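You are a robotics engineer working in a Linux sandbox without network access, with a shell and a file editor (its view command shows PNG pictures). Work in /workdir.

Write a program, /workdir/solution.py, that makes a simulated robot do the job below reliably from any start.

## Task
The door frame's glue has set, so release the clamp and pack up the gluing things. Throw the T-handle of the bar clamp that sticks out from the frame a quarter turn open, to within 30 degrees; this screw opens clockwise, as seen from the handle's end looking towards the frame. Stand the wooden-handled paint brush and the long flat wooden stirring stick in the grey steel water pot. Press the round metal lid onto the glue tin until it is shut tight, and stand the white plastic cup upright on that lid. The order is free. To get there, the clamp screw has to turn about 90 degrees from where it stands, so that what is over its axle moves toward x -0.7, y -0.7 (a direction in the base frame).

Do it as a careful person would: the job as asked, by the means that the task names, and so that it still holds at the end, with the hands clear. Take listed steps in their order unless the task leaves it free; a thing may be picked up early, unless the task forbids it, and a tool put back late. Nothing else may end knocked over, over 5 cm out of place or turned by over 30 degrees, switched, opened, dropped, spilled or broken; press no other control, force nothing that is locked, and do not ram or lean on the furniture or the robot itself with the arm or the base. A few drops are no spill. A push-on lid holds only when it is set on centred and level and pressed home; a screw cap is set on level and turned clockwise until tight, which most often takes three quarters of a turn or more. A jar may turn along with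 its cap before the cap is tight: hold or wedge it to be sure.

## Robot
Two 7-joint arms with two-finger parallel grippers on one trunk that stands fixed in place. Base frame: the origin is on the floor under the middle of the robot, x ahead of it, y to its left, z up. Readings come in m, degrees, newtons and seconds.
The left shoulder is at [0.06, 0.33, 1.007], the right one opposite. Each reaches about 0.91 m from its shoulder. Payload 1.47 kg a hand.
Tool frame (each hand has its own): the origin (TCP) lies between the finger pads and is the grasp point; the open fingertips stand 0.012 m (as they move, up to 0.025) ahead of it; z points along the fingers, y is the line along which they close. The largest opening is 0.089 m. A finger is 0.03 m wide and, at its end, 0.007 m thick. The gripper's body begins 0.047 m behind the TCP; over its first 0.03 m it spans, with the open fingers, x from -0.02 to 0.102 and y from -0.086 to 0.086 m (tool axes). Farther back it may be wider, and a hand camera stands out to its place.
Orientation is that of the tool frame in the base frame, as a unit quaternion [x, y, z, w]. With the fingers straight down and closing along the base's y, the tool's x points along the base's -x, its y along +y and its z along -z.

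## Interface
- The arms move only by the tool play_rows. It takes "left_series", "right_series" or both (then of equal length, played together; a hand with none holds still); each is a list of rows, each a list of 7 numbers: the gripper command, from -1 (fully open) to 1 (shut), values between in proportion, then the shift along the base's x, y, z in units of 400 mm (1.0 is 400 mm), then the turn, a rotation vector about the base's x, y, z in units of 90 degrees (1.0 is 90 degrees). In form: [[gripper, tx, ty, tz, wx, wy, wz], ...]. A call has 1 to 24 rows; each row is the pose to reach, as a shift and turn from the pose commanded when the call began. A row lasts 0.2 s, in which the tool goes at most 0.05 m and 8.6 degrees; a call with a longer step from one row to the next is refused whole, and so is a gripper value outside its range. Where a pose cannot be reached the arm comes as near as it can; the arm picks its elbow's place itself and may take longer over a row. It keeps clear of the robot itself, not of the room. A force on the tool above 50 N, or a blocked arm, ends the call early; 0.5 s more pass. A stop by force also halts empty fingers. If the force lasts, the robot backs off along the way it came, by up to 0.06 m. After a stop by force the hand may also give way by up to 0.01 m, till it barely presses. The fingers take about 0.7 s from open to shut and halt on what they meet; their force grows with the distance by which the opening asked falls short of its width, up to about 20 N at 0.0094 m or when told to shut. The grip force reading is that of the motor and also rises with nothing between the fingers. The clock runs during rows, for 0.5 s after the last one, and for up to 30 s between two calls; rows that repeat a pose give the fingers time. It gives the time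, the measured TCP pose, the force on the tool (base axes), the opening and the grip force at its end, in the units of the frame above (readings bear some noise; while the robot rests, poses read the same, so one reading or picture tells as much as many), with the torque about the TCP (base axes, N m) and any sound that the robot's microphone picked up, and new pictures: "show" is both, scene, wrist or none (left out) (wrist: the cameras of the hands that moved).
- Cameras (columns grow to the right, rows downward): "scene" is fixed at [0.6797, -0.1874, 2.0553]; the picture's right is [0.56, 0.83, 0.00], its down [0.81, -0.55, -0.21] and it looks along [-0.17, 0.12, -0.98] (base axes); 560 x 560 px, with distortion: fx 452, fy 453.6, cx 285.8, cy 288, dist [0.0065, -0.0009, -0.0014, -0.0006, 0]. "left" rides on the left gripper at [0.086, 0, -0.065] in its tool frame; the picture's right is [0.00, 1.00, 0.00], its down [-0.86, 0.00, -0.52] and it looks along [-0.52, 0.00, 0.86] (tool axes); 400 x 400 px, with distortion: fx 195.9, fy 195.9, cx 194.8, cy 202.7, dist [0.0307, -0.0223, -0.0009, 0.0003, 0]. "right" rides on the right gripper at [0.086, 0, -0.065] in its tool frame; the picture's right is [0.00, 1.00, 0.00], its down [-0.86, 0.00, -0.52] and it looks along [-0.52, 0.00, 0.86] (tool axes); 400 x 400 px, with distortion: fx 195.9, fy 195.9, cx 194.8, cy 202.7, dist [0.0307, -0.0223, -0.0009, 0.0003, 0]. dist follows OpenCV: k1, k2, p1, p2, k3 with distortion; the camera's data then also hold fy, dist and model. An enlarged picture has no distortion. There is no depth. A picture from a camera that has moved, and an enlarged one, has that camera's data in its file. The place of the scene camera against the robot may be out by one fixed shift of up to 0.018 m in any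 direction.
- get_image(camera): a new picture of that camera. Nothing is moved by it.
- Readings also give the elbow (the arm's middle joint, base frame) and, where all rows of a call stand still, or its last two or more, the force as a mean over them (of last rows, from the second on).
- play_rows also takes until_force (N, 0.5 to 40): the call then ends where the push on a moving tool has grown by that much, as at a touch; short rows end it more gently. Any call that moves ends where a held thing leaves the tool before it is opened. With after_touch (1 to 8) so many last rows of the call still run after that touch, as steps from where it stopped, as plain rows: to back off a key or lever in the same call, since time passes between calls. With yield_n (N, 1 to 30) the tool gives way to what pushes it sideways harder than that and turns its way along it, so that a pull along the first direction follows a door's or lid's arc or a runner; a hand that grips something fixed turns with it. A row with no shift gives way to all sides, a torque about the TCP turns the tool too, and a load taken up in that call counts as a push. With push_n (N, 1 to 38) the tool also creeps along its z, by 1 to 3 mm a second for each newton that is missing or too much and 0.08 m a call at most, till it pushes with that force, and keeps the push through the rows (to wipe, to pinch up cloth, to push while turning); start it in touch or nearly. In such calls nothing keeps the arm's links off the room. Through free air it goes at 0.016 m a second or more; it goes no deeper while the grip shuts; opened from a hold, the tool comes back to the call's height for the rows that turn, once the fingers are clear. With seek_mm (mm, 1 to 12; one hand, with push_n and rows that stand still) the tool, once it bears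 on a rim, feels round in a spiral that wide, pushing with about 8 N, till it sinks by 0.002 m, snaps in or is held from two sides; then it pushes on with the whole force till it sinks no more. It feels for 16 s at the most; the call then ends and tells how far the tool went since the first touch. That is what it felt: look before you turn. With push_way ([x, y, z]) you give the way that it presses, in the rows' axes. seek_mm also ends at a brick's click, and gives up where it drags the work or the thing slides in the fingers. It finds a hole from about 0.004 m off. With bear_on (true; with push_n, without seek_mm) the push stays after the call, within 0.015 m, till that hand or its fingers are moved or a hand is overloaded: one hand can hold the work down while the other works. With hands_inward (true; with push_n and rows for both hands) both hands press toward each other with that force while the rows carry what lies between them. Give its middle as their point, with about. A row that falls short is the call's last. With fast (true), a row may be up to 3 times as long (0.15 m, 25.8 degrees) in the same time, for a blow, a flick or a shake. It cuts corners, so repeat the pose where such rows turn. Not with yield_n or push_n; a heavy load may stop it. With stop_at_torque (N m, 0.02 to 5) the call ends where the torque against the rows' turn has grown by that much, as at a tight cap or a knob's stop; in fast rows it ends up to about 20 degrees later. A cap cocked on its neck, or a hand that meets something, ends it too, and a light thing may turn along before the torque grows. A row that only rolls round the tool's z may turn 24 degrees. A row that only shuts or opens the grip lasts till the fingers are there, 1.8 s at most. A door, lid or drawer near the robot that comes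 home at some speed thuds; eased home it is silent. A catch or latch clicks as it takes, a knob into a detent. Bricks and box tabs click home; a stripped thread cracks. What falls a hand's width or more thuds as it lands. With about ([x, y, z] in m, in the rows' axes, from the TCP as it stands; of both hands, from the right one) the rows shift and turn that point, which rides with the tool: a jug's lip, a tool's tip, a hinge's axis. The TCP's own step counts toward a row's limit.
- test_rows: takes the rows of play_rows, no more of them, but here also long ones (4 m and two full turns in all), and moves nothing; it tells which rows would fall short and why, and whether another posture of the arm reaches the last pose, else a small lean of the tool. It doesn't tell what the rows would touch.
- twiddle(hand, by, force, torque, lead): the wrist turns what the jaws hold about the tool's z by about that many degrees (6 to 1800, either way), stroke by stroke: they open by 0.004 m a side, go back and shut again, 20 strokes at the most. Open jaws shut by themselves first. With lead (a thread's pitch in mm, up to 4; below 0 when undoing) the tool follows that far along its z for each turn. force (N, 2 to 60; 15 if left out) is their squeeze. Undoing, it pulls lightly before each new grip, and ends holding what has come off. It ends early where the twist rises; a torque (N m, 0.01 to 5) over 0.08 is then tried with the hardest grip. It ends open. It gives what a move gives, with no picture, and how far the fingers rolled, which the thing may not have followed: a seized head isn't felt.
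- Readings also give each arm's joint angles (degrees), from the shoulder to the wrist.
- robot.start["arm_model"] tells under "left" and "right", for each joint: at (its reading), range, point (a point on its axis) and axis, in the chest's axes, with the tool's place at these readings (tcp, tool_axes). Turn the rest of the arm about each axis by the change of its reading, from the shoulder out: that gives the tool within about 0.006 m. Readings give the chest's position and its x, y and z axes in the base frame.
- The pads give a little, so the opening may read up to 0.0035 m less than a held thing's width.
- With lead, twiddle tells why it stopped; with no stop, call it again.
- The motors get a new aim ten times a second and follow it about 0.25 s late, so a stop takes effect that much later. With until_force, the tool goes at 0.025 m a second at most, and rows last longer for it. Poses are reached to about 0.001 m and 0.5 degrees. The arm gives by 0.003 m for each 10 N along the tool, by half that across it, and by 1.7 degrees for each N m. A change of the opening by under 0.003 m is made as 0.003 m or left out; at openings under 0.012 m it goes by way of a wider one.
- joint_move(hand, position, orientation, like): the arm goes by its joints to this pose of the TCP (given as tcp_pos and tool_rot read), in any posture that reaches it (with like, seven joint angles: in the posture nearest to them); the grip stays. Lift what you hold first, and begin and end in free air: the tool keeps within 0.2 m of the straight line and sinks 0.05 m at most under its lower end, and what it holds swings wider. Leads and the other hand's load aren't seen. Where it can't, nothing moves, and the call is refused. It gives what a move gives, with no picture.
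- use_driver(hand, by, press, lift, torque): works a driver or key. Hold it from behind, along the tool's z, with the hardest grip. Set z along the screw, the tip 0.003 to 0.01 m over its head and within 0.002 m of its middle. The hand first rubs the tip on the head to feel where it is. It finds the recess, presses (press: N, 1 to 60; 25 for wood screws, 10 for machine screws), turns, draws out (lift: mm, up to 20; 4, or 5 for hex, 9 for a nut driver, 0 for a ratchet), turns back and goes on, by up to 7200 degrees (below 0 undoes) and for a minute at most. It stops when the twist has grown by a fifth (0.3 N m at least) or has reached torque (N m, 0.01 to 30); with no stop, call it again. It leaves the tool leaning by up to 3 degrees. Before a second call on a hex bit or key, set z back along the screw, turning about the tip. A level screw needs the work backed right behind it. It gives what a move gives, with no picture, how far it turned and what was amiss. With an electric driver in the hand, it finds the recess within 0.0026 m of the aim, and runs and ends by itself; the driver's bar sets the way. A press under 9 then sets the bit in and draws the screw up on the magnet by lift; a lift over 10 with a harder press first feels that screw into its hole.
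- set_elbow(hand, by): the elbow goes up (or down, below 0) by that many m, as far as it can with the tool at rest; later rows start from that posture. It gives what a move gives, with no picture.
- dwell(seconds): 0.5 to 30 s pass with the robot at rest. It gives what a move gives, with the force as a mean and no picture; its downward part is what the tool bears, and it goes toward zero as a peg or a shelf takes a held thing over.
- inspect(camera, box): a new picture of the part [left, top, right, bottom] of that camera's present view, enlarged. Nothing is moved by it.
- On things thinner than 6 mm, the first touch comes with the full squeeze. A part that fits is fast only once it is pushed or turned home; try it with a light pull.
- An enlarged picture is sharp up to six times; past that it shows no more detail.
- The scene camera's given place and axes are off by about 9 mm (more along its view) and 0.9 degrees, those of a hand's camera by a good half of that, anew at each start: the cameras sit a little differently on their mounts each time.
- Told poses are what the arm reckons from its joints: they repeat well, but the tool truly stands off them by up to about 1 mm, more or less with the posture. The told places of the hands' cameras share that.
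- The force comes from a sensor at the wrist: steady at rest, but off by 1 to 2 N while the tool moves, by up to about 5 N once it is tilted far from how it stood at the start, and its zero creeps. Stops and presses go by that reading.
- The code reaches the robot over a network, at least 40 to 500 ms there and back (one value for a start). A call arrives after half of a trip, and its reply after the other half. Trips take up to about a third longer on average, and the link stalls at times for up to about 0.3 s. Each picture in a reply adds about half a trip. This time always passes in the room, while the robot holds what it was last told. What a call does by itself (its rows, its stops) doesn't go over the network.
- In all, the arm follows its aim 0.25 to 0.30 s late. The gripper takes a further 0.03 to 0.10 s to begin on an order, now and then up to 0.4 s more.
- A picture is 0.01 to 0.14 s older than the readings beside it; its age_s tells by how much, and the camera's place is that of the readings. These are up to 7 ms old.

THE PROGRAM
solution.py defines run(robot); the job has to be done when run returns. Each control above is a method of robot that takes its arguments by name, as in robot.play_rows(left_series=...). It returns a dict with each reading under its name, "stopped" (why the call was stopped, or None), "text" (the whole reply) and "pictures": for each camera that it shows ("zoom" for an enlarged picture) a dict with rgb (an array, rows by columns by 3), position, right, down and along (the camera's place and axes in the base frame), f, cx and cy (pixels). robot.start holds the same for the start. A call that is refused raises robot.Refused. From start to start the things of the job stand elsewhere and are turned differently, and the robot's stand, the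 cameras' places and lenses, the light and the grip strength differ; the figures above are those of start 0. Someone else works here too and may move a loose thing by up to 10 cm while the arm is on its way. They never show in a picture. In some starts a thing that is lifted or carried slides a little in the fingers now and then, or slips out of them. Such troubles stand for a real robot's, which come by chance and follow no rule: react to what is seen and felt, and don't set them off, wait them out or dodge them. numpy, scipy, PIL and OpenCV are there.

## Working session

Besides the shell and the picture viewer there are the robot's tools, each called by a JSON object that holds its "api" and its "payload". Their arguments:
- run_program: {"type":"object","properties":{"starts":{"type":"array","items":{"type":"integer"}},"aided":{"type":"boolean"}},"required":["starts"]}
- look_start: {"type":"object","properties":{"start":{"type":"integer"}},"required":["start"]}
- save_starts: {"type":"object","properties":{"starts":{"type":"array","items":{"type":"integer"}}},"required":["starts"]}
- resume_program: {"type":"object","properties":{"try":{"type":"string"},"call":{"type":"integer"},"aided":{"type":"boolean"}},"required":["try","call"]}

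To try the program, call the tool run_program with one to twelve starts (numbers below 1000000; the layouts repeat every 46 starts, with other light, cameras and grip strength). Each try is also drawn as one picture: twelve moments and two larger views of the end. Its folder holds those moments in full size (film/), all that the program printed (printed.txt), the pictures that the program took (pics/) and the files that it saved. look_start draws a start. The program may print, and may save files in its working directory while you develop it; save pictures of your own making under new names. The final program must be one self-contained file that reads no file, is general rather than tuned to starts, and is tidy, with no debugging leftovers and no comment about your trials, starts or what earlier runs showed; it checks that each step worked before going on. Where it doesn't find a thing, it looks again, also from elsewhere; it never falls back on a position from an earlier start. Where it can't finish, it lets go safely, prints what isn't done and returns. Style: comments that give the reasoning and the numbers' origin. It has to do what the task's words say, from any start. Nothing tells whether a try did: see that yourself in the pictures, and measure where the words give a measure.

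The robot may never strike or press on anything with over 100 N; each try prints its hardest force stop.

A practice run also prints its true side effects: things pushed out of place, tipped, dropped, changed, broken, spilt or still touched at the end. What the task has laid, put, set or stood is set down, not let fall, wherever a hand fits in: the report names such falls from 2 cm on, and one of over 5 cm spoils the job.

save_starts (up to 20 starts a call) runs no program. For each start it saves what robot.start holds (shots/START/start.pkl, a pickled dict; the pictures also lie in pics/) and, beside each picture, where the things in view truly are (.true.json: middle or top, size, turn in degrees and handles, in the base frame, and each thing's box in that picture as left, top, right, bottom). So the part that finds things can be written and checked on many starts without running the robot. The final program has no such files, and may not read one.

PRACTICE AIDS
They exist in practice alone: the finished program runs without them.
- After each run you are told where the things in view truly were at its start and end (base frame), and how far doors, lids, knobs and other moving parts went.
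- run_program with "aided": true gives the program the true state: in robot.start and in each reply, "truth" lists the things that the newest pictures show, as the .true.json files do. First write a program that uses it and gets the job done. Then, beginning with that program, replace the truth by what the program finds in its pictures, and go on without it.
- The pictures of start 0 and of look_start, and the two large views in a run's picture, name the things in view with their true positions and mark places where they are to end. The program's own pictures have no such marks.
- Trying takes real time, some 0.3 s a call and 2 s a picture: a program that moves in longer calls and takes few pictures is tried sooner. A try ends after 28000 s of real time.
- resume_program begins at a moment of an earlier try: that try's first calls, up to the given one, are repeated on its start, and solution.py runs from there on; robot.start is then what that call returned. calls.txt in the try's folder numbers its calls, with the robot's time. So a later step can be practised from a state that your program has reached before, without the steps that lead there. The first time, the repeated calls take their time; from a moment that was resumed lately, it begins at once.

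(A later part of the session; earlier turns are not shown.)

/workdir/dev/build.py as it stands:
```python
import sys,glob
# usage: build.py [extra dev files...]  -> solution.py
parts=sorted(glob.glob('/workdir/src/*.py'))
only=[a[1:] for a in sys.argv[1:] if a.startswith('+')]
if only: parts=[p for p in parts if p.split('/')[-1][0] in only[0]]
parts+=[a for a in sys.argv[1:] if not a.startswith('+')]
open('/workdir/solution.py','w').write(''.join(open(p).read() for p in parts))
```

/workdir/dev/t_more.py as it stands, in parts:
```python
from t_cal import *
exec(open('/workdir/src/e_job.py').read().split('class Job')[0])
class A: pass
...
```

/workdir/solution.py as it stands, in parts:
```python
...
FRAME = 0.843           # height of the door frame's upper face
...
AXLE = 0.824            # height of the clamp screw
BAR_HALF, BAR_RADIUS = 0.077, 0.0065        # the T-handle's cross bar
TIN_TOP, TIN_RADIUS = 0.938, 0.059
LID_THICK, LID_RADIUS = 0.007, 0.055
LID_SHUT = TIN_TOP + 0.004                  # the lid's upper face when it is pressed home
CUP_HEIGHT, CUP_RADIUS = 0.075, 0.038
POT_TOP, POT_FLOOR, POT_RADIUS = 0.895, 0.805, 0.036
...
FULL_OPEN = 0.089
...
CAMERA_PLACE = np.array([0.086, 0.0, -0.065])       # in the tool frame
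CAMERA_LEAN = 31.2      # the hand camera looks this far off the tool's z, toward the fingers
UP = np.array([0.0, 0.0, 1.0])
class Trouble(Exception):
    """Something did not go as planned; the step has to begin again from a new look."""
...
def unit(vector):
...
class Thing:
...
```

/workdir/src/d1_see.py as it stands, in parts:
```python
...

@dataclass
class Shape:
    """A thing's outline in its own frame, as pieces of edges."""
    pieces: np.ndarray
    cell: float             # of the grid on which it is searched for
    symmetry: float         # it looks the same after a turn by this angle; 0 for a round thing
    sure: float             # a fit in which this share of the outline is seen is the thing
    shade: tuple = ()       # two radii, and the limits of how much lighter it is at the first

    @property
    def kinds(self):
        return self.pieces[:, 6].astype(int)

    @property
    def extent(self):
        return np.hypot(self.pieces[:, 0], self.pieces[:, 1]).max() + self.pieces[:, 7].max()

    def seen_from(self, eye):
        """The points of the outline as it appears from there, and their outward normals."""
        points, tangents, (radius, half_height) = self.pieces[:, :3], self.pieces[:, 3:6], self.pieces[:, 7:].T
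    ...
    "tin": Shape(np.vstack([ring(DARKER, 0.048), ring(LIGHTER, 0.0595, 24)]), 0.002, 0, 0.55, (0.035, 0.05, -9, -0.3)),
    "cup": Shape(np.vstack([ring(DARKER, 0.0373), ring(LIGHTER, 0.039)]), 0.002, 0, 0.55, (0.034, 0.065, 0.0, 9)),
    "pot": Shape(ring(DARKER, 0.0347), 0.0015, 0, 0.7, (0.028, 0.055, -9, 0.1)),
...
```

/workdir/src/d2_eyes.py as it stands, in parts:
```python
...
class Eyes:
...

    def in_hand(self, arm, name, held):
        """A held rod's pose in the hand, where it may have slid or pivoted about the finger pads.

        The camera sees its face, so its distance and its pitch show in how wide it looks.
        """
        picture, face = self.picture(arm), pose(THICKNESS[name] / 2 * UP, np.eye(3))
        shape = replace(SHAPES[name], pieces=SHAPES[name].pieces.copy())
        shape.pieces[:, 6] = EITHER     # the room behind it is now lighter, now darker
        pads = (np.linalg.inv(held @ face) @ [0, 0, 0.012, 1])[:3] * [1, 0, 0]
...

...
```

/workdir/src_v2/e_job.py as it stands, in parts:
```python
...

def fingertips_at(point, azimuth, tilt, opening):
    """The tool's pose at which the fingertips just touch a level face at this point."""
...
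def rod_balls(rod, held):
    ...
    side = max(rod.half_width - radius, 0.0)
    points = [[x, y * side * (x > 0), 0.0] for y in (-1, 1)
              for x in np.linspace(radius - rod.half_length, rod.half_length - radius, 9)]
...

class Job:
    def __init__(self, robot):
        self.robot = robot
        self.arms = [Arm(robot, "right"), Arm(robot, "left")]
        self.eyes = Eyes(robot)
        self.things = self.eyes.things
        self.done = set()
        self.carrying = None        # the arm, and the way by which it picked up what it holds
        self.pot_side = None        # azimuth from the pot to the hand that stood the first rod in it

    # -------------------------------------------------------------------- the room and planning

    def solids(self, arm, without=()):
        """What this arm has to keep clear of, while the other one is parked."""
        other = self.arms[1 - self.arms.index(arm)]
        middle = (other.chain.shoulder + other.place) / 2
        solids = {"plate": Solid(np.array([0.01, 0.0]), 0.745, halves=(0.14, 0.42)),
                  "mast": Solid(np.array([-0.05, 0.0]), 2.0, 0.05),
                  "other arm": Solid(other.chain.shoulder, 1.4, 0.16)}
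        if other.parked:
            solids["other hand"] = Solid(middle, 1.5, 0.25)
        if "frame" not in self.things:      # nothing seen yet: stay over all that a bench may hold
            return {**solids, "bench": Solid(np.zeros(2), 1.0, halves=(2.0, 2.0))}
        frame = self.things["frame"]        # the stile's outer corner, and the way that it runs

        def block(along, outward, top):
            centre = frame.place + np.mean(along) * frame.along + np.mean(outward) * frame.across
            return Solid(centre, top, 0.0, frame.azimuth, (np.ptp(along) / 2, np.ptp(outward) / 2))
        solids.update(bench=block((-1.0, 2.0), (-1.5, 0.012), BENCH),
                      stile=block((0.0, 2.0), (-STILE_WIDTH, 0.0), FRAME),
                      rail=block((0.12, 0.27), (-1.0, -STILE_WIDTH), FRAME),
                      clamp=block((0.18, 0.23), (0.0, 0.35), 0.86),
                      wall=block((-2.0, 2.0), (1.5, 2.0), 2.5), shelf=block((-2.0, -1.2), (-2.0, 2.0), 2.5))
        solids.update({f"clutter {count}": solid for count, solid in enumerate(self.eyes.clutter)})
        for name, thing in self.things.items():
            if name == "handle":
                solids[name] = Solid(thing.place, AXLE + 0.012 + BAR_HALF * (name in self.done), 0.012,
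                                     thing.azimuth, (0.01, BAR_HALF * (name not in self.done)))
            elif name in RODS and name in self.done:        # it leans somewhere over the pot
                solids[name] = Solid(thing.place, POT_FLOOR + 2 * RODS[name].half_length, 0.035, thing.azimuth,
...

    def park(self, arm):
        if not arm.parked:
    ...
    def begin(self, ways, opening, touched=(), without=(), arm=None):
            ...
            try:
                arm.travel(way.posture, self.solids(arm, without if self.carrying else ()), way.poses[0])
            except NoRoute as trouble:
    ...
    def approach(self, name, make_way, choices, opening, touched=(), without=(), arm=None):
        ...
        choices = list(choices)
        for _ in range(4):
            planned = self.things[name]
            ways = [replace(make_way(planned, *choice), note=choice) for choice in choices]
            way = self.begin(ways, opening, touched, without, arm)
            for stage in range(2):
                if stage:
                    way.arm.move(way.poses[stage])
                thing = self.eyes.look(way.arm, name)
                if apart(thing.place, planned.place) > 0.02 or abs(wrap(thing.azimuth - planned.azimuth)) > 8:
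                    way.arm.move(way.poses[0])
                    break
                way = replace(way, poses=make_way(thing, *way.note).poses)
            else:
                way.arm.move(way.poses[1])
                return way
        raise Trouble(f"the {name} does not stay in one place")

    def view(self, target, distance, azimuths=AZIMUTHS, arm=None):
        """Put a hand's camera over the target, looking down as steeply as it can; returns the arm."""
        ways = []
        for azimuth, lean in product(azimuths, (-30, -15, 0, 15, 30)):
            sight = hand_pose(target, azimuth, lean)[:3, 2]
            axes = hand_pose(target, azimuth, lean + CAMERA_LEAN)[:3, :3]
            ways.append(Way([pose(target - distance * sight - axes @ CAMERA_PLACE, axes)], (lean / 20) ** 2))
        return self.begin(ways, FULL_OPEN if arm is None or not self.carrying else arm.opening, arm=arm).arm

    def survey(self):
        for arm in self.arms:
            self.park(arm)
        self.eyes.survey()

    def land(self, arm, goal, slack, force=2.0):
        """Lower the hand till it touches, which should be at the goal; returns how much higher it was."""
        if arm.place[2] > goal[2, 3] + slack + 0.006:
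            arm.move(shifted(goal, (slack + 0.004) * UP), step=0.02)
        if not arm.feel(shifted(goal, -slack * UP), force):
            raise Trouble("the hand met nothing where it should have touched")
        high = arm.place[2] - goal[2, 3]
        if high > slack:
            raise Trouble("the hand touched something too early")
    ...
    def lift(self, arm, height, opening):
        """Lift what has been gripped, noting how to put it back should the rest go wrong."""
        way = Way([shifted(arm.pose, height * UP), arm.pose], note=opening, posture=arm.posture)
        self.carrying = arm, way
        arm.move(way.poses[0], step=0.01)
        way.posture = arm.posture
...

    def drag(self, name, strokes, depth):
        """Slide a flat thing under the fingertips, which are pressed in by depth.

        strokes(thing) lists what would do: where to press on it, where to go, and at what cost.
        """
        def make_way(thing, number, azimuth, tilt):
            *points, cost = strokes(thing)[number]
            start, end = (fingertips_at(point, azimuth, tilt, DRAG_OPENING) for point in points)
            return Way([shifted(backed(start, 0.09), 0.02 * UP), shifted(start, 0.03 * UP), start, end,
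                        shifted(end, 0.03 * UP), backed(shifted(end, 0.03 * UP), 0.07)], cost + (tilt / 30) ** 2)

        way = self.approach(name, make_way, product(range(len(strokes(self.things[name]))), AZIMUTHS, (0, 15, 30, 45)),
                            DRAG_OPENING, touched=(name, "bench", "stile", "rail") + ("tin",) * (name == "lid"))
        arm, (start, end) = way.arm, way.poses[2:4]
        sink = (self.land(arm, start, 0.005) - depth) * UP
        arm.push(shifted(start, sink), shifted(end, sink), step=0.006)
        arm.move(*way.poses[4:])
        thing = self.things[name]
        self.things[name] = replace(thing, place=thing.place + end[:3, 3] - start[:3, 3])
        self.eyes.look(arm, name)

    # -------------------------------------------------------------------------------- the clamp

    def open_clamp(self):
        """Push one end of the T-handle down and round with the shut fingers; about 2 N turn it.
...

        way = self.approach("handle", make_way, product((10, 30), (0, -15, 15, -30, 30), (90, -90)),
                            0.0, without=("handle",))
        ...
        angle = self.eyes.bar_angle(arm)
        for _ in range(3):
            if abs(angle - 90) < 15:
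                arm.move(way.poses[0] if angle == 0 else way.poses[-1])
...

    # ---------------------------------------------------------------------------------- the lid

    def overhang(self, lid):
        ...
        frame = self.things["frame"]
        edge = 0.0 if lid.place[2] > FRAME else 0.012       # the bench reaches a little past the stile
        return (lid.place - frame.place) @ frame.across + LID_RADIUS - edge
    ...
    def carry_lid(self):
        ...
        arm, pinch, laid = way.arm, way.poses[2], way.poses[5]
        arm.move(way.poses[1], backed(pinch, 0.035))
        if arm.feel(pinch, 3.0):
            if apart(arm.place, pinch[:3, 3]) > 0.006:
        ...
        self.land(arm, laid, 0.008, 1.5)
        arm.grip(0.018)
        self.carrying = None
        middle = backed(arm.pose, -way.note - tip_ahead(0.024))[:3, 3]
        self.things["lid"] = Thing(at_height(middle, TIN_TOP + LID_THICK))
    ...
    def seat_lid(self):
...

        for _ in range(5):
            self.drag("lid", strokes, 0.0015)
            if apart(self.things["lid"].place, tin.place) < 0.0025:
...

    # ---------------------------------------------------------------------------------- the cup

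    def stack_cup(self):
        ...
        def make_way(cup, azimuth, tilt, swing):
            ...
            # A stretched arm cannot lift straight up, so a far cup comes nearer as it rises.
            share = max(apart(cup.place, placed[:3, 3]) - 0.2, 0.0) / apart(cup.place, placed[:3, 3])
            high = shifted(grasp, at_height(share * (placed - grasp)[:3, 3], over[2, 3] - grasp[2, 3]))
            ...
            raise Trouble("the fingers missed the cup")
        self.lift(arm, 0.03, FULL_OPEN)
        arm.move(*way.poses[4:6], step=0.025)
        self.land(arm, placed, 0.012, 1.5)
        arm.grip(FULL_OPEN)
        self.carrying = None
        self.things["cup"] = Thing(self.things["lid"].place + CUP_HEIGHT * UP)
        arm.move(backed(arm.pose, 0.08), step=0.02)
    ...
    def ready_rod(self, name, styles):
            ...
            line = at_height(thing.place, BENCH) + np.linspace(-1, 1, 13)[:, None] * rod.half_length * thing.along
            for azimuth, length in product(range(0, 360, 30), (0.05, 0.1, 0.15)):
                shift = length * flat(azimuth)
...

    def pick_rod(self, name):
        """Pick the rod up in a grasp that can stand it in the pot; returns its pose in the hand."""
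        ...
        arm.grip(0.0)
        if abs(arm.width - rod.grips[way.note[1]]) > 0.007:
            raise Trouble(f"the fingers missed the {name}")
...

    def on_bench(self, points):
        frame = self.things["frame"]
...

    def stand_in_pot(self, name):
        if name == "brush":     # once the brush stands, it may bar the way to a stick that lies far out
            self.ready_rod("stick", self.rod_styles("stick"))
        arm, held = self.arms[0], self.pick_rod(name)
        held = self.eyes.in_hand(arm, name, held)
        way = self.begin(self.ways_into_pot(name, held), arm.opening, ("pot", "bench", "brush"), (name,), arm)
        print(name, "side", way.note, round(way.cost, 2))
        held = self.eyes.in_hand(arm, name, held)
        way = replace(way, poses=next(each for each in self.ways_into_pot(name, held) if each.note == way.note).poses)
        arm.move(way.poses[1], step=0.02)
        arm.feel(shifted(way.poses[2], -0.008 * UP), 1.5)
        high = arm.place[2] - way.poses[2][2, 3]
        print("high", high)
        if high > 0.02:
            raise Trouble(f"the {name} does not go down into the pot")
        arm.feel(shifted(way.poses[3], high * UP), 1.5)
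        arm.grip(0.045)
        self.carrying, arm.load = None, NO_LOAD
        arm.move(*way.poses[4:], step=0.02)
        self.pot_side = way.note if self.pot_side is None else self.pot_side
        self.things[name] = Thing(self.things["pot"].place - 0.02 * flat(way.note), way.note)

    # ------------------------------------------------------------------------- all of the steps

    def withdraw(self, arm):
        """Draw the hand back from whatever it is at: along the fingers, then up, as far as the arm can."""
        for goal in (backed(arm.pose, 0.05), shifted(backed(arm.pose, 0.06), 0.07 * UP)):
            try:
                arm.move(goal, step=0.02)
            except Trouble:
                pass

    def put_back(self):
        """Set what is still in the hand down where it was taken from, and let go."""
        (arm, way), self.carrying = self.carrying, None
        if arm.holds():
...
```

View /workdir/viz/a.png

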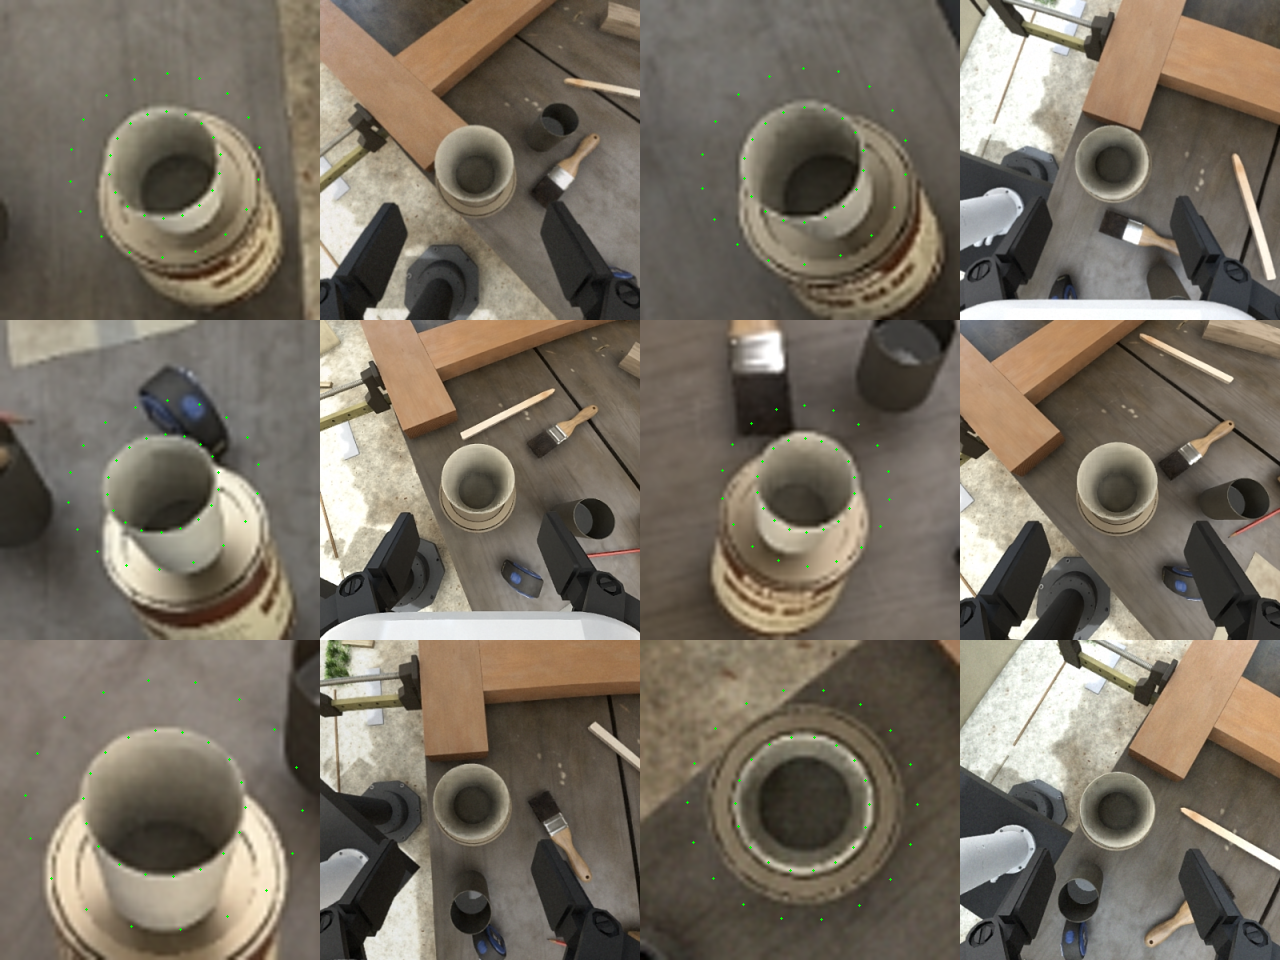

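```bash
cd /workdir && python3 - <<'EOF'
p='src/d1_see.py'; s=open(p).read()
s=s.replace("0.002, 0, 0.55, (0.034, 0.065, 0.0, 9)","0.002, 0, 0.52, (0.036, 0.065, -0.05, 9)")
open(p,'w').write(s)

p='src/e_job.py'; s=open(p).read()
def sub(a,b,new):
    global s
    i=s.index(a); j=s.index(b,i) if b else len(s)
    s=s[:i]+new+s[j:]
def rep(a,b):
    global s
    assert s.count(a)==1,(a,s.count(a))
    s=s.replace(a,b)

sub('@dataclass\nclass Rod','def fingertips_at','''@dataclass
class Rod:
    """The brush or the stick.  Its own frame: x toward the end that goes down, z out of its face."""
    half_length: float
    half_width: float
    thickness: float
    grips: dict         # where it may be held (along x from its middle): its width there
    widths: tuple       # the limits of the opening when the fingers hold it
    opening: float      # of the fingers as they come down around it
    either_end: bool    # whether it may stand on either end


RODS = {"brush": Rod(0.111, 0.026, 0.017, {-0.06: 0.028, -0.045: 0.024}, (0.015, 0.036), 0.05, False),
        "stick": Rod(0.151, 0.0105, 0.008, {-0.07: 0.02, -0.035: 0.02, -0.105: 0.02, 0.0: 0.02}, (0.005, 0.026), 0.042, True)}
STEPS = {"handle": "open the clamp", "lid": "press the lid onto the tin", "cup": "stand the cup on the lid",
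         "brush": "stand the brush in the pot", "stick": "stand the stick in the pot"}


''')
sub('    points = [[x, y * side','class Job','''    points = np.unique([[x, y * side * (x > 0), 0.0] for y in (-1, 1)
                        for x in np.linspace(radius - rod.half_length, rod.half_length - radius, 9)], axis=0)
    return np.column_stack([apply(held, points), np.full(len(points), radius)])


''')
sub('class Job','    def park(','''class Job:
    def __init__(self, robot):
        self.arms = [Arm(robot, "right"), Arm(robot, "left")]
        self.eyes = Eyes(robot, self.arms)
        self.things, self.clutter = self.eyes.things, []
        self.done, self.unseen = set(), set()
        self.before = {}            # for each rod, the last scene picture in which it was not in the pot
        self.pot_side = None        # azimuth from the pot to the hand that stood the first rod in it

    # -------------------------------------------------------------------- the room and planning

    def thing_solid(self, name):
        thing, done = self.things[name], name in self.done
        if name == "handle":        # while it is unsure how the bar stands, both ways count
            return Solid(thing.place, AXLE + 0.012 + BAR_HALF, 0.012, thing.azimuth, (0.01, BAR_HALF * (not done)))
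        if name in RODS and done:       # it leans somewhere over the pot
            return Solid(self.things["pot"].place - 0.02 * thing.along, POT_FLOOR + 2 * RODS[name].half_length, 0.035,
                         thing.azimuth, (0.02, 0.0) if name == "brush" else (0.09, 0.06))
        if name in RODS:
            return Solid(thing.place, thing.place[2], 0.0, thing.azimuth, (RODS[name].half_length, RODS[name].half_width))
        radius = {"tin": TIN_RADIUS, "lid": LID_RADIUS, "cup": CUP_RADIUS, "pot": POT_RADIUS}[name]
        return Solid(thing.place, thing.place[2], radius)

    def solids(self, arm, without=()):
        """What this arm has to keep clear of, while the other one is parked."""
        other = self.arms[1 - self.arms.index(arm)]
        solids = {"plate": Solid(np.array([0.01, 0.0]), 0.745, halves=(0.14, 0.42)),
                  "mast": Solid(np.array([-0.05, 0.0]), 2.0, 0.05),
                  "other arm": Solid(other.chain.shoulder, 1.4, 0.16)}
        if other.parked:
            solids["other hand"] = Solid((other.chain.shoulder + other.place) / 2, 1.5, 0.25)
        if "frame" not in self.things:      # nothing seen yet: stay over all that a bench may hold
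            return {**solids, "bench": Solid(np.zeros(2), 1.0, halves=(2.0, 2.0))}
        solids.update(bench_solids(self.things["frame"]))
        solids.update({f"clutter {count}": solid for count, solid in enumerate(self.clutter)})
        solids.update({name: self.thing_solid(name) for name in self.things if name != "frame"})
        return {name: solid for name, solid in solids.items() if name not in without}

''')
rep("self.solids(arm, without if self.carrying else ())","self.solids(arm, without if arm.taken else ())")
sub('    def view(self','    def land(','''    # ------------------------------------------------------------------------------ looking round

    def view(self, target, azimuths=AZIMUTHS, distance=0.28):
        """A picture from a hand's camera over the target, as steep as can be; None if out of reach."""
        arm, target, ways = self.arms[0], at_height(target, TIN_TOP), []
        for azimuth, lean in product(azimuths, (-30, -15, 0, 15, 30)):
            sight = hand_pose(target, azimuth, lean)[:3, 2]
            axes = hand_pose(target, azimuth, lean + CAMERA_LEAN)[:3, :3]
            ways.append(Way([pose(target - distance * sight - axes @ CAMERA_PLACE, axes)], (lean / 20) ** 2))
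        try:
            self.begin(ways, FULL_OPEN, arm=arm)
        except NoRoute:
            return None
        return self.eyes.picture(arm)

    def locate(self, name, scene):
        """Find a thing in the scene picture, or else with a hand's camera from several places."""
        def seen_in(picture):
            on_tin = name in self.things and name != "tin" and self.things[name].place[2] > TIN_TOP
            return picture and (on_tin and self.eyes.follow(name, picture) or self.eyes.find(name, picture))

        centre, reach = self.eyes.region(name)
        targets = [self.things[name].place] if name in self.things else []
        targets += [centre] + [centre + 0.45 * reach * flat(azimuth) for azimuth in (0, 90, 180, 270)]
        if seen_in(scene) or any(seen_in(self.view(target)) for target in targets):
            return True
        self.unseen.add(name)
        return False

    def survey(self):
        """With the arms out of the way, see where everything is and whether what was done still holds."""
        for arm in self.arms:
            self.park(arm)
        scene, things = self.eyes.picture(), self.things
        self.unseen = set()
        for name in ("frame", "handle"):
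            if name not in things and not self.locate(name, scene) and name == "frame":
                raise Trouble("the door frame is not to be seen")
        # What stands on top hides what is under it, and has gone along if the tin was moved.
        for name, under in (("cup", ("lid", "tin")), ("lid", ("tin",)), ("tin", ())):
            last = things.get(name)
            if self.locate(name, scene) and under and things[name].place[2] > TIN_TOP:
                if last and last.place[2] > TIN_TOP and apart(things[name].place, last.place) > 0.02:
                    for each in under:
                        things[each] = Thing(things[each].place + at_height(things[name].place - last.place, 0.0))
                break
            if name not in self.unseen:
                self.done.discard(name)
        if self.done & set(RODS):       # they hide part of its rim, so it may go unnoticed where it was
            self.eyes.find("pot", scene)
        else:
            self.locate("pot", scene)
        for name in RODS:
            if not (name in self.done and self.eyes.stands(name, self.before[name], scene)) and self.locate(name, scene):
                self.done.discard(name)
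                self.before[name] = scene
        known = [self.thing_solid(name) for name in things if name != "frame"]
        self.clutter = self.eyes.clutter(scene, known + [bench_solids(things["frame"])[part] for part in ("stile", "rail")])
        print("survey", sorted(self.done), sorted(self.unseen))

    def calibrate(self):
        """Look at the round things from several sides and heights, to learn how the cameras really sit."""
        arm = self.arms[0]
        names = [name for name in ("lid", "tin", "cup", "pot") if name in self.things]
        for name, side, distance in (("pot", 90, 0.22), ("tin", -90, 0.22), ("cup", 0, 0.24), ("tin", 90, 0.3), ("lid", 0, 0.3)):
            if name in names:
                target = self.things[name].place
                picture = self.view(target, bearing(target - arm.chain.shoulder) + side + np.array([0, -20, 20]), distance)
                for each in names if picture else ():
                    self.eyes.follow(each, picture, 0.06)
        self.eyes.calibrate()
        # The last view shows the frame's corner from close by, where the lid will be slid over its edge.
        if not self.eyes.follow("frame", self.eyes.picture(arm), 0.06):
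            self.park(arm)
            self.eyes.follow("frame", self.eyes.picture(), 0.06)

    # ---------------------------------------------------------------------- touching and holding

''')
rep('''        way = Way([shifted(arm.pose, height * UP), arm.pose], note=opening, posture=arm.posture)
        self.carrying = arm, way
''','''        arm.taken = way = Way([shifted(arm.pose, height * UP), arm.pose], note=opening, posture=arm.posture)
''')
sub('    def drag(self','    # -------------------------------------------------------------------------------- the clamp','''    def drag(self, name, strokes, depth):
        """Slide a flat thing under the fingertips, which are pressed in by depth.

        strokes(thing) lists what would do: where to press on it, where to go, and at what cost.
        On a rod the fingertips stand one behind the other along it, so that it does not spin.
        """
        def make_way(thing, number, azimuth, tilt):
            *points, cost = strokes(thing)[number]
            start, end = (fingertips_at(point, thing.azimuth + azimuth, tilt, DRAG_OPENING) for point in points)
            return Way([shifted(backed(start, 0.09), 0.02 * UP), shifted(start, 0.03 * UP), start, end,
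                        shifted(end, 0.03 * UP), backed(shifted(end, 0.03 * UP), 0.07)], cost + (tilt / 30) ** 2)

        azimuths = (-105, -90, -75, 75, 90, 105) if name in RODS else AZIMUTHS
        way = self.approach(name, make_way, product(range(len(strokes(self.things[name]))), azimuths, (0, 15, 30, 45)),
                            DRAG_OPENING, touched=(name, "bench", "stile", "rail") + ("tin",) * (name == "lid"))
        arm, (start, end) = way.arm, way.poses[2:4]
        sink = (self.land(arm, start, 0.005) - depth) * UP
        arm.push(shifted(start, sink), shifted(end, sink), step=0.006)
        arm.move(*way.poses[4:])
        thing = self.things[name]
        self.things[name] = replace(thing, place=thing.place + end[:3, 3] - start[:3, 3])
        self.eyes.look(arm, name)

''')
sub('        way = self.approach("handle"','    # ---------------------------------------------------------------------------------- the lid','''        styles = product((10, 30), (0, -15, 15, -30, 30), (90, -90))
        way = self.begin([replace(make_way(self.things["handle"], *style), note=style) for style in styles],
                         0.0, without=("handle",))
        arm = way.arm
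        for pushes in range(4):
            angle = self.eyes.bar_angle(arm)
            handle = self.things["handle"]
            if abs(angle - 90) < 20:        # the angle is seen to within 10 degrees, and 30 are allowed
                return
            if not -25 < angle < 90 or pushes == 3:
                break
            # The bar may be a little higher than it looks, and the fingers have to start above it.
            angle -= 10
            arm.move(on_bar(handle, angle, *way.note, 0.03))
            arm.push(*(on_bar(handle, each, *way.note) for each in np.linspace(angle, 91, 10)))
            arm.move(*make_way(handle, *way.note).poses[-2:])
        raise Trouble(f"the clamp's handle stands at {angle:.0f} degrees")

''')
rep("0.0 if lid.place[2] > FRAME else 0.012       # the bench reaches a little past the stile","0.0 if lid.place[2] > FRAME else BENCH_MARGIN")
rep('''        arm.move(way.poses[1], backed(pinch, 0.035))
''','''        if self.eyes.moved("lid") or self.eyes.moved("tin"):
            raise Trouble("the lid or the tin has been moved")
        arm.move(way.poses[1], backed(pinch, 0.035))
''')
rep('''        arm.grip(0.018)
        self.carrying = None
''','''        arm.taken = None
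        arm.grip(0.018)
''')
sub('        for _ in range(5):\n            self.drag("lid", strokes, 0.0015)','    # ---------------------------------------------------------------------------------- the cup','''        for _ in range(4):
            if apart(self.things["lid"].place, tin.place) < 0.004:      # the two are seen to within 2 mm each
                return
            self.drag("lid", strokes, 0.0015)

    def press_lid(self):
        """Press the middle of the lid harder and harder, till it snaps home; tells whether it is shut."""
        def make_way(lid, azimuth):
            touch = fingertips_at(at_height(lid.place, LID_SHUT), azimuth, 0, DRAG_OPENING)
            return Way([shifted(touch, 0.09 * UP), shifted(touch, 0.03 * UP), touch, shifted(touch, -0.005 * UP)])
        way = self.approach("lid", make_way, product(AZIMUTHS), DRAG_OPENING, touched=("lid", "tin"))
        arm, touch = way.arm, way.poses[2]
        rest = arm.force
        before = self.land(arm, touch, 0.006)
        for _ in range(24):
            push = arm.force - rest
            # The arm gives sideways as it presses; going with that force keeps the tin from tipping.
            arm.push(shifted(arm.aim, 0.0003 * at_height(push, 0.0) - 0.0025 * UP))
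            snapped = "snap" in arm.text or "click" in arm.text
            if snapped or (arm.force - rest)[2] > 44.0:     # a push fit takes 45 N at the most
                break
        print("press", arm.force - rest, snapped)
        arm.push(shifted(touch, 0.007 * UP))
        high = self.land(arm, touch, 0.006)
        print("before/after", before, high)
        arm.move(way.poses[0])
        # Loose in the opening the lid stands 1 mm higher than shut, and on the rim 3 mm.
        return snapped or high < 0.0008

    def shut_tin(self):
        if self.things["lid"].place[2] < TIN_TOP:
            self.slide_lid_out()
            self.carry_lid()
        self.seat_lid()
        if not self.press_lid():
            raise Trouble("the lid did not snap home")
        self.things["lid"] = Thing(at_height(self.things["lid"].place, LID_SHUT))

''')
rep('''        self.lift(arm, 0.03, FULL_OPEN)
''','''        self.lift(arm, 0.03, FULL_OPEN)
        if self.eyes.moved("lid"):
            self.things["tin"] = Thing(at_height(self.things["lid"].place, TIN_TOP))
            raise Trouble("the tin has been moved")
''')
rep('''        arm.grip(FULL_OPEN)
        self.carrying = None
''','''        arm.taken = None
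        arm.grip(FULL_OPEN)
''')
sub('            for azimuth, length in product(range(0, 360, 30)','    def pick_rod','''            for azimuth, length in product(range(0, 360, 30), (0.05, 0.1)):
                shift = length * flat(azimuth)
                swept = line + np.linspace(0, 1, 9)[:, None, None] * shift
                gaps = np.min([solid.distance(swept).min(1) for solid in solids], 0) - rod.half_width
                if gaps[1:].min() > min(0.015, gaps[0] - 0.002) and self.on_bench(swept[-1]):
                    moved = replace(thing, place=thing.place + shift)
                    nearer = apart(thing.place, arm.chain.shoulder) - apart(moved.place, arm.chain.shoulder)
                    options.append((strain(moved) + 5 * length - 8 * nearer, shift))
            options = sorted((each for each in options if each[0] < now), key=lambda each: each[0])[:5]
            print("drag", name, round(now, 1), [(round(c, 1), s.round(2)) for c, s in options[:1]])

            def strokes(seen):      # pressed on its trailing half, it neither tips nor slips out from under
                points = [seen.place - 0.004 * (unit(shift) @ seen.across) * seen.across for _, shift in options]
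                return [(point, point + shift, cost) for point, (cost, shift) in zip(points, options)]
            try:
                self.drag(name, strokes, 0.002)
            except NoRoute:
                return

''')
rep("        for _ in range(3):\n            thing, options","        for _ in range(4):\n            thing, options")
sub('        if abs(arm.width - rod.grips','    def on_bench','''        if not rod.widths[0] < arm.width < rod.widths[1]:
            raise Trouble(f"the fingers missed the {name}")
        held = np.linalg.inv(arm.pose) @ rod_grasp(rod, self.things[name], *way.note)[1]
        held[1, 3] = 0.0        # the fingers have centred it
        self.lift(arm, 0.04, rod.opening)
        arm.load = rod_balls(rod, held)
        arm.move(way.poses[4], step=0.02)
        return held, way.note[0]

''')
sub('    def stand_in_pot','    # ------------------------------------------------------------------------- all of the steps','''    def stand_in_pot(self, name):
        if name == "brush" and not {"stick"} & (self.done | self.unseen):
            # Once the brush stands, it may bar the way to a stick that lies far out.
            self.ready_rod("stick", self.rod_styles("stick"))
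        arm, (held, end) = self.arms[0], self.pick_rod(name)
        for _ in range(4):
            held = self.eyes.in_hand(arm, name, held, end)
            arm.load = rod_balls(RODS[name], held)
            way = self.begin(self.ways_into_pot(name, held), arm.opening, ("pot", "bench", "brush"), (name,), arm)
            print(name, "side", way.note, round(way.cost, 2))
            if self.eyes.moved("pot"):
                continue
            held = self.eyes.in_hand(arm, name, held, end)
            poses = next(each for each in self.ways_into_pot(name, held) if each.note == way.note).poses
            arm.move(poses[1], step=0.02)
            arm.feel(shifted(poses[2], -0.012 * UP), 1.5)
            high = arm.place[2] - poses[2][2, 3]
            print("high", high)
            # 3 cm short of the floor its foot is still 6 cm deep in the pot; it is wedged by the other rod.
            if high < 0.03 and not self.eyes.moved("pot"):
                break
            arm.move(poses[1], poses[0], step=0.02)
        else:
            raise Trouble(f"the {name} does not go down into the pot")
        if high > 0.005 and arm.feel(shifted(poses[2], -0.004 * UP), 3.0) is not None:
            high = arm.place[2] - poses[2][2, 3]
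        arm.feel(shifted(poses[3], high * UP), 1.5)
        arm.taken, arm.load = None, NO_LOAD
        arm.grip(0.045)
        self.done.add(name)
        self.pot_side = way.note if self.pot_side is None else self.pot_side
        self.things[name] = Thing(self.things["pot"].place, way.note)
        arm.move(*poses[4:], step=0.02)

''')
sub('    def put_back',None,'''    def put_back(self, arm):
        """Set what is still in the hand down where it was taken from, and let go."""
        way = arm.taken
        if arm.holds():
            try:
                arm.move(shifted(arm.pose, np.clip(1.12 - arm.place[2], 0.0, 0.13) * UP), step=0.02)
                arm.travel(way.posture, self.solids(arm, RODS), way.poses[0])
                arm.feel(shifted(way.poses[1], -0.005 * UP), 2.0)
            except Trouble as trouble:
                print(f"  could not put it back: {trouble}")
        arm.taken, arm.load = None, NO_LOAD
        arm.grip(way.note)

    def let_go(self):
        """Leave the hands empty and clear of whatever they were at."""
        for arm in self.arms:
            if arm.taken:
                self.put_back(arm)
            if not arm.parked:
                if arm.holds():
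                    arm.grip(min(arm.width + 0.015, FULL_OPEN))
                self.withdraw(arm)

    def attempt(self, name, *actions):
        """Do the actions; after trouble, tell of it and get the hands clear.  Tells whether all went well."""
        try:
            for action in actions:
                action()
            return True
        except Trouble as trouble:
            print(f"{name}: {trouble}")
        try:
            self.let_go()
        except Trouble as trouble:
            print(f"{name}: while drawing back: {trouble}")
        return False

    def work(self):
        """Take the first step that is open and can be done, look the bench over, and so on."""
        steps = {"handle": (self.open_clamp, ()), "lid": (self.shut_tin, ("tin",)), "cup": (self.stack_cup, ("lid",)),
                 "brush": (lambda: self.stand_in_pot("brush"), ("pot",)),
                 "stick": (lambda: self.stand_in_pot("stick"), ("pot",))}
        tries = dict.fromkeys(steps, 0)
        if not any(self.attempt("looking round", self.survey, self.calibrate, self.survey) for _ in range(3)):
            return
        while True:
            ready = [name for name, (_, needs) in steps.items()
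                     if name not in self.done and tries[name] < 8 and {name, *needs} <= set(self.things) - self.unseen
                     and (name != "cup" or "lid" in self.done)]
            if not ready:
                return
            # A step that has gone wrong four times makes room for the others, and is taken up again later.
            name = min(ready, key=lambda each: tries[each] // 4)
            tries[name] += 1
            if self.attempt(name, steps[name][0]):
                self.done.add(name)
            if not any(self.attempt("looking round", self.survey) for _ in range(3)):
                return


def run(robot):
    job = Job(robot)
    job.work()
    for name, step in STEPS.items():
        if name not in job.done:
            print(f"Not done: {step}.")
        elif name in job.unseen:
            print(f"Done, but not seen to hold at the end: {step}.")
''')
open(p,'w').write(s)

p='src/d2_eyes.py'; s=open(p).read()
rep('''    def in_hand(self, arm, name, held):
        """A held rod's pose in the hand, where it may have slid or pivoted about the finger pads.

        The camera sees its face, so its distance and its pitch show in how wide it looks.
        """
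''','''    def in_hand(self, arm, name, held, end):
        """A held rod's pose in the hand, where it may have slid or pivoted about the finger pads.

        The camera sees its face, so its distance and its pitch show in how wide it looks.  With
        end -1 the rod is held the other way round.
        """
''')
rep('''        shape = replace(SHAPES[name], pieces=SHAPES[name].pieces.copy())
''','''        shape = replace(SHAPES[name], pieces=SHAPES[name].pieces * [end, end, 1, end, end, 1, 1, 1, 1])
''')
open(p,'w').write(s)
EOF
cat > dev/spy.py <<'EOF'

import pickle, builtins, time as _time
np.set_printoptions(suppress=True,precision=4,linewidth=170)
_log=[]
def print(*a):
    with open('log.txt','a') as f: builtins.print(*a,file=f)
    t=' '.join(str(x) for x in a)
    if t.split(':')[0] in ('handle','lid','cup','brush','stick','looking round','Not done') or t.startswith(('Done','  could')): builtins.print(t[:110])
_NAMES={'paint brush':'brush','stirring stick':'stick','brush water pot':'pot','glue tin':'tin','tin lid':'lid','glue cup':'cup','clamp screw':'handle'}
class Spy:
    """dev only: logs what the truth says after each call"""
    def __init__(s,robot):
        s._r=robot; s.start=robot.start; s.Refused=robot.Refused; s.last={}; s.n=0; s.tool=None; s.w=0.089; s.gf=0; s.raw={}; s.job=None; s.q=None
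    def __getattr__(s,name):
        f=getattr(s._r,name)
        def call(**kw):
            s.n+=1
            try: r=f(**kw)
            except s.Refused as e:
                print('  #%d %s REFUSED %s'%(s.n,name,str(e)[:200])); raise
            if 'right_tcp_pos' in r:
                s.tool=pose(np.array(r['right_tcp_pos']),Rotation.from_quat(r['right_tool_rot']).as_matrix()); s.w=r['right_gripper_width']; s.gf=r['right_grip_force']; s.q=r['right_joint angles']
            if name in('play_rows','joint_move','test_rows','dwell'):
                ex=[l[:170] for l in r['text'].split('\n') if not l.startswith(('left_','right_','chest','time','every row','truth')) and 'joints allow' not in l and 'changed by as much' not in l]
                if ex: print('  #%d %s'%(s.n,name),ex)
            for t in r.get('truth',[]) if s.tool is not None else []:
                n=t['name']; s.raw[n]=t; c=np.array(t['centre'],float); rel=s.tool[:3,:3].T@(c-s.tool[:3,3])
                if n in s.last and n not in('clamp screw','clamp jaw','packing block'):
                    d=np.linalg.norm(c-s.last[n][0]); dr=np.linalg.norm(rel-s.last[n][1])
                    if d>0.003 and dr>0.003 and (s.last[n][2]>=s.n-4 or s.gf<3):
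                        print('  #%d(%d) MOVED'%(s.n,s.last[n][2]),n,s.last[n][0],'->',c,'rel',s.last[n][1].round(3),'->',rel.round(3),'tilt',t.get('tilt'),'yaw',t.get('yaw'),'w',s.w)
                s.last[n]=(c,rel,s.n)
            if name in('get_image','inspect'):
                cam=kw['camera']; import sys as _s
                tag='_'.join(_s._getframe(k).f_code.co_name.strip('<>') for k in (2,3))
                pickle.dump(dict(pic=r['pictures']['zoom' if name=='inspect' else cam],all=dict(s.raw),cam=cam,tag=tag,tool=s.tool,width=s.w,q=s.q,mounts=s.job.eyes.mounts,things=dict((k,(v.place,v.azimuth)) for k,v in s.job.things.items())),open('L%03d_%s%s_%s.pkl'%(s.n,cam,'Z'*(name=='inspect'),tag),'wb'))
            return r
        return call
_confirm=Eyes.confirm
def _c(s,name,picture,guesses):
    ok=_confirm(s,name,picture,guesses); spy=s.robot; t={_NAMES.get(k):v for k,v in spy.raw.items()}
    if not ok: print('    #%d %s %s not seen'%(spy.n,picture.camera,name)); return ok
    th=s.things[name]; k='handle' if name=='frame' else name
    if k in t:
        t=t[k]; az=t.get('yaw',0) if name in RODS else 0
        if k=='handle':
            ax=unit(np.array(t['axis'],float)); p=np.array(t['pivot'])-.0365*ax; az=bearing(ax)
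            if name=='frame': p=at_height(p+.4115*ax-.197*np.cross(UP,ax),FRAME); az+=90
        else: p=at_height(t['centre'],t['foot_top_z'][1])
        e=(th.place-p)*1000
        print('    #%d %s %s err %.1f %.1f %.1f az %.1f%s'%(spy.n,picture.camera,name,e@flat(az),e@flat(az+90),e[2],wrap(th.azimuth-az),' WRONG' if np.abs(e).max()>(6 if s.mounts['right'].any() else 60) else ''))
    else: print('    #%d %s %s at'%(spy.n,picture.camera,name),th.place,round(th.azimuth,1))
    return ok
Eyes.confirm=_c
_bar=Eyes.bar_angle
def _b(s,arm):
    a=_bar(s,arm); print('    bar',a,'true',s.robot.raw.get('clamp screw',{}).get('now')); return a
Eyes.bar_angle=_b
_st=Eyes.stands
def _s(s,name,*a):
    r=_st(s,name,*a); print('    stands',name,r,round(float(getattr(s,'dbg',0)),2)); return r
Eyes.stands=_s
_ih=Eyes.in_hand
def _i(s,arm,name,held,end):
    r=_ih(s,arm,name,held,end); t={_NAMES.get(k):v for k,v in s.robot.raw.items()}.get(name)
    print('    held',name,'changed' if r is not held else 'same','prior',(arm.pose@held)[:3,3],'new',(arm.pose@r)[:3,3],'true',t and t['centre'],'w',arm.width); return r
Eyes.in_hand=_i
_init=Job.__init__
def _j(s,robot): _init(s,robot); robot.job=s
Job.__init__=_j
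_run=run
def run(robot):
    try: _run(Spy(robot))
    except Exception:
        import traceback; print(traceback.format_exc()); raise
EOF
python3 dev/build.py dev/spy.py && python3 -m pyflakes solution.py 2>/dev/null | head; python3 -c "import ast;ast.parse(open('solution.py').read())"
```

```text
(no output)
```

```bash
cd /workdir && python3 - <<'EOF'
p='src/e_job.py'; s=open(p).read()
a="share = max(apart(cup.place, placed[:3, 3]) - 0.2, 0.0) / apart(cup.place, placed[:3, 3])"
assert a in s
s=s.replace(a,"share = 1.0 - 0.2 / max(apart(cup.place, placed[:3, 3]), 0.2)")
a='''        if high > 0.005 and arm.feel(shifted(poses[2], -0.004 * UP), 3.0) is not None:
'''
s=s.replace(a,'''        if high > 0.005:
            arm.feel(shifted(poses[2], -0.004 * UP), 3.0)
''')
open(p,'w').write(s)
EOF
python3 dev/build.py dev/spy.py
```

```text
(no output)
```

{"api": "run_program", "payload": {"starts": [0,7], "aided": true}}

```text
start 0: the program ran to its end; ended at 471 s after 372 calls; force stops 0; side effects: none; picture: runs/018_start0/film.png
truly, at the start (base frame, m): clamp screw middle [0.495, 0.322, 0.824], turned to -0.0 degrees (shut -5400.0, open 1980.0); paint brush middle [0.546, -0.461, 0.808], turned -53.0 degrees; brush water pot middle [0.38, -0.27, 0.847], turned -37.0 degrees; glue tin middle [0.551, -0.158, 0.869], turned 52.0 degrees; stirring stick middle [0.785, -0.437, 0.804], turned 176.0 degrees; glue cup middle [0.773, -0.154, 0.838], turned 52.0 degrees; tin lid middle [0.665, -0.085, 0.847], turned 45.0 degrees; tape measure middle [0.354, -0.396, 0.833], turned 85.0 degrees
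truly, at the end (base frame, m): clamp screw middle [0.495, 0.322, 0.824], turned to -0.0 degrees (shut -5400.0, open 1980.0); paint brush middle [0.39, -0.289, 0.908], turned 118.0 degrees; brush water pot middle [0.38, -0.27, 0.847], turned -37.0 degrees; glue tin middle [0.551, -0.158, 0.869], turned 52.0 degrees; stirring stick middle [0.421, -0.267, 0.943], turned -15.0 degrees; glue cup middle [0.552, -0.158, 0.98], turned 52.0 degrees; tin lid middle [0.551, -0.158, 0.938], turned 43.0 degrees
truly, parts that move: clamp screw turns from -5400 (shut) to 1980 (open) degrees: -0 at the start, -0 to -0 on the way, -0 at the end; clamp jaw slides from -60 (shut) to 22 (open) mm: -0 at the start, -0 to -0 on the way, -0 at the end
handle: the clamp's handle cannot be made out
handle: the clamp's handle cannot be made out
handle: the clamp's handle cannot be made out
handle: the clamp's handle cannot be made out
handle: the clamp's handle cannot be made out
handle: the clamp's handle cannot be made out
handle: the clamp's handle cannot be made out
handle: the clamp's handle cannot be made out
Not done: open the clamp.

start 7: the program ran to its end; ended at 501 s after 418 calls; force stops 0; side effects: none; picture: runs/018_start7/film.png
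truly, at the start (base frame, m): clamp screw middle [0.495, 0.322, 0.824], turned to -0.0 degrees (shut -5400.0, open 1980.0); paint brush middle [0.638, -0.466, 0.808], turned 126.0 degrees; brush water pot middle [0.501, -0.49, 0.847], turned -42.0 degrees; glue tin middle [0.502, -0.266, 0.869], turned -49.0 degrees; stirring stick middle [0.922, -0.458, 0.804], turned 56.0 degrees; glue cup middle [0.897, -0.286, 0.838], turned -82.0 degrees; tin lid middle [0.665, -0.085, 0.847], turned 45.0 degrees; tape measure middle [0.354, -0.396, 0.833], turned 85.0 degrees
truly, at the end (base frame, m): clamp screw middle [0.495, 0.322, 0.824], turned to -0.0 degrees (shut -5400.0, open 1980.0); paint brush middle [0.506, -0.471, 0.909], turned -101.0 degrees; brush water pot middle [0.503, -0.49, 0.847], turned -41.0 degrees; glue tin middle [0.502, -0.266, 0.869], turned -49.0 degrees; stirring stick middle [0.543, -0.483, 0.941], turned -152.0 degrees; glue cup middle [0.504, -0.266, 0.98], turned -85.0 degrees; tin lid middle [0.502, -0.266, 0.938], turned 43.0 degrees
truly, parts that move: clamp screw turns from -5400 (shut) to 1980 (open) degrees: -0 at the start, -0 to -0 on the way, -0 at the end; clamp jaw slides from -60 (shut) to 22 (open) mm: -0 at the start, -0 to -0 on the way, -0 at the end
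handle: the clamp's handle cannot be made out
handle: the clamp's handle cannot be made out
handle: the clamp's handle cannot be made out
handle: the clamp's handle cannot be made out
stick: right arm: stopped in row 6 (right hand): the held thing left the tool; the commanded pose is now the m
handle: the clamp's handle cannot be made out
handle: the clamp's handle cannot be made out
handle: the clamp's handle cannot be made out
handle: the clamp's handle cannot be made out
Not done: open the clamp.
```

```bash
cd /workdir && cut -c1-170 runs/018_start0/log.txt | awk '/^survey/{n++} n<3||n>5' | grep -v "scene .* err" | head -120; ls runs/018_start0/*bar* | head -4
```

```text
survey [] []
    #20 right lid not seen
    #20 right tin err -1.7 -1.0 0.0 az 0.0
    #20 right cup not seen
    #21 right pot err -4.3 -2.6 0.0 az 0.0
    #24 right lid err 3.5 3.6 0.0 az 0.0
    #24 right tin err 1.6 2.4 0.0 az 0.0
    #25 right cup not seen
    #26 right pot err -1.3 1.4 0.0 az 0.0
    #29 right lid err -4.5 4.3 0.0 az 0.0
    #29 right tin err -7.5 3.2 0.0 az 0.0
    #30 right cup err -2.5 2.8 0.0 az 0.0
    #30 right pot not seen
    #33 right lid err -3.6 -4.9 0.0 az 0.0
    #34 right tin err -4.2 -4.3 0.0 az 0.0
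    #35 right cup err -3.1 -5.2 0.0 az 0.0
    #36 right pot err -7.8 -6.3 0.0 az 0.0
    #39 right lid err -5.9 0.9 0.0 az 0.0
    #40 right tin err -5.5 1.1 0.0 az 0.0
    #41 right cup err -4.8 0.1 0.0 az 0.0
    #42 right pot err -11.4 -1.9 0.0 az 0.0
    #43 right frame err -2.3 -0.0 0.0 az 0.1
survey [] []
handle: the clamp's handle cannot be made out
survey [] []
    #134 right lid err -0.1 -1.1 0.0 az 0.0
    #136 right lid err -0.4 -1.1 0.0 az 0.0
    #142 right lid err 0.4 -1.3 0.0 az 0.0
    #167 right lid err 0.7 -1.0 0.0 az 0.0
    #169 right lid err 0.8 -1.5 0.0 az 0.0
  #173(172) MOVED tin lid [ 0.519 -0.137  0.941] -> [ 0.551 -0.158  0.94 ] rel [0.008 0.002 0.029] -> [ 0.004 -0.     0.029] tilt 0 yaw 43.0 w 0.0213
    #175 right lid err 0.8 -1.5 2.0 az 0.0
    #178 right lid err 0.9 -1.4 2.0 az 0.0
    #180 right lid err 1.6 -1.7 2.0 az 0.0
  #190 play_rows ['heard: snap']
press [-2.4 -1.1 21.6] True
before/after 0.001100000000000101 -9.999999999998899e-05
survey ['lid'] []
    #206 right cup err -0.2 -0.9 0.0 az 0.0
    #208 right cup err -0.6 -0.9 0.0 az 0.0
    #213 scene lid not seen
    #219 right cup err -0.6 -1.6 0.0 az 0.0
survey ['cup', 'lid'] []
    #232 right brush err 0.8 -1.4 0.0 az 0.3
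    #234 right brush err 1.0 -1.2 0.0 az 0.2
brush grasp (1, -0.06, 30) 1.08
    held brush same prior [ 0.5167 -0.4538  0.918 ] new [ 0.5167 -0.4538  0.918 ] true [0.516, -0.453, 0.918] w 0.0285
brush side 120 0.53
    held brush same prior [ 0.3494 -0.2191  1.0561] new [ 0.3494 -0.2191  1.0561] true [0.349, -0.22, 1.057] w 0.0285
high -0.0026061913075369203
    stands brush True 1.0
survey ['brush', 'cup', 'lid'] []
    #270 right stick err 2.2 1.6 0.0 az 0.3
    #272 right stick err 2.0 1.8 0.0 az 0.3
stick grasp (-1, -0.07, 30) 1.1
    held stick same prior [ 0.7531 -0.4337  0.913 ] new [ 0.7531 -0.4337  0.913 ] true [0.755, -0.433, 0.913] w 0.0186
stick side 120 0.53
    held stick same prior [ 0.3411 -0.2038  1.0958] new [ 0.3411 -0.2038  1.0958] true [0.341, -0.204, 1.094] w 0.0186
high 0.0006397063280398907
  #293(292) MOVED paint brush [ 0.378 -0.273  0.914] -> [ 0.39  -0.288  0.91 ] rel [ 0.078 -0.002  0.098] -> [0.077 0.002 0.106] tilt 73 yaw 118.0 w 0.0186
  #294(293) MOVED stirring stick [ 0.376 -0.268  0.956] -> [ 0.421 -0.267  0.943] rel [ 0.054 -0.     0.059] -> [0.051 0.039 0.084] tilt 73 yaw -15.0 w 0.0452
    #304 scene pot not seen
    stands brush True 1.0
    stands stick True 1.0
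survey ['brush', 'cup', 'lid', 'stick'] []
handle: the clamp's handle cannot be made out
    #321 scene pot not seen
    stands brush True 1.0
    stands stick True 1.0
survey ['brush', 'cup', 'lid', 'stick'] []
handle: the clamp's handle cannot be made out
    #338 scene pot not seen
    stands brush True 1.0
    stands stick True 1.0
survey ['brush', 'cup', 'lid', 'stick'] []
handle: the clamp's handle cannot be made out
    #355 scene pot not seen
    stands brush True 1.0
    stands stick True 1.0
survey ['brush', 'cup', 'lid', 'stick'] []
handle: the clamp's handle cannot be made out
    #372 scene pot not seen
    stands brush True 1.0
    stands stick True 1.0
survey ['brush', 'cup', 'lid', 'stick'] []
Not done: open the clamp.
runs/018_start0/L058_left_picture_bar_angle.pkl
runs/018_start0/L059_scene_picture_bar_angle.pkl
runs/018_start0/L060_sceneZ_enlarge_bar_angle.pkl
runs/018_start0/L077_left_picture_bar_angle.pkl
```

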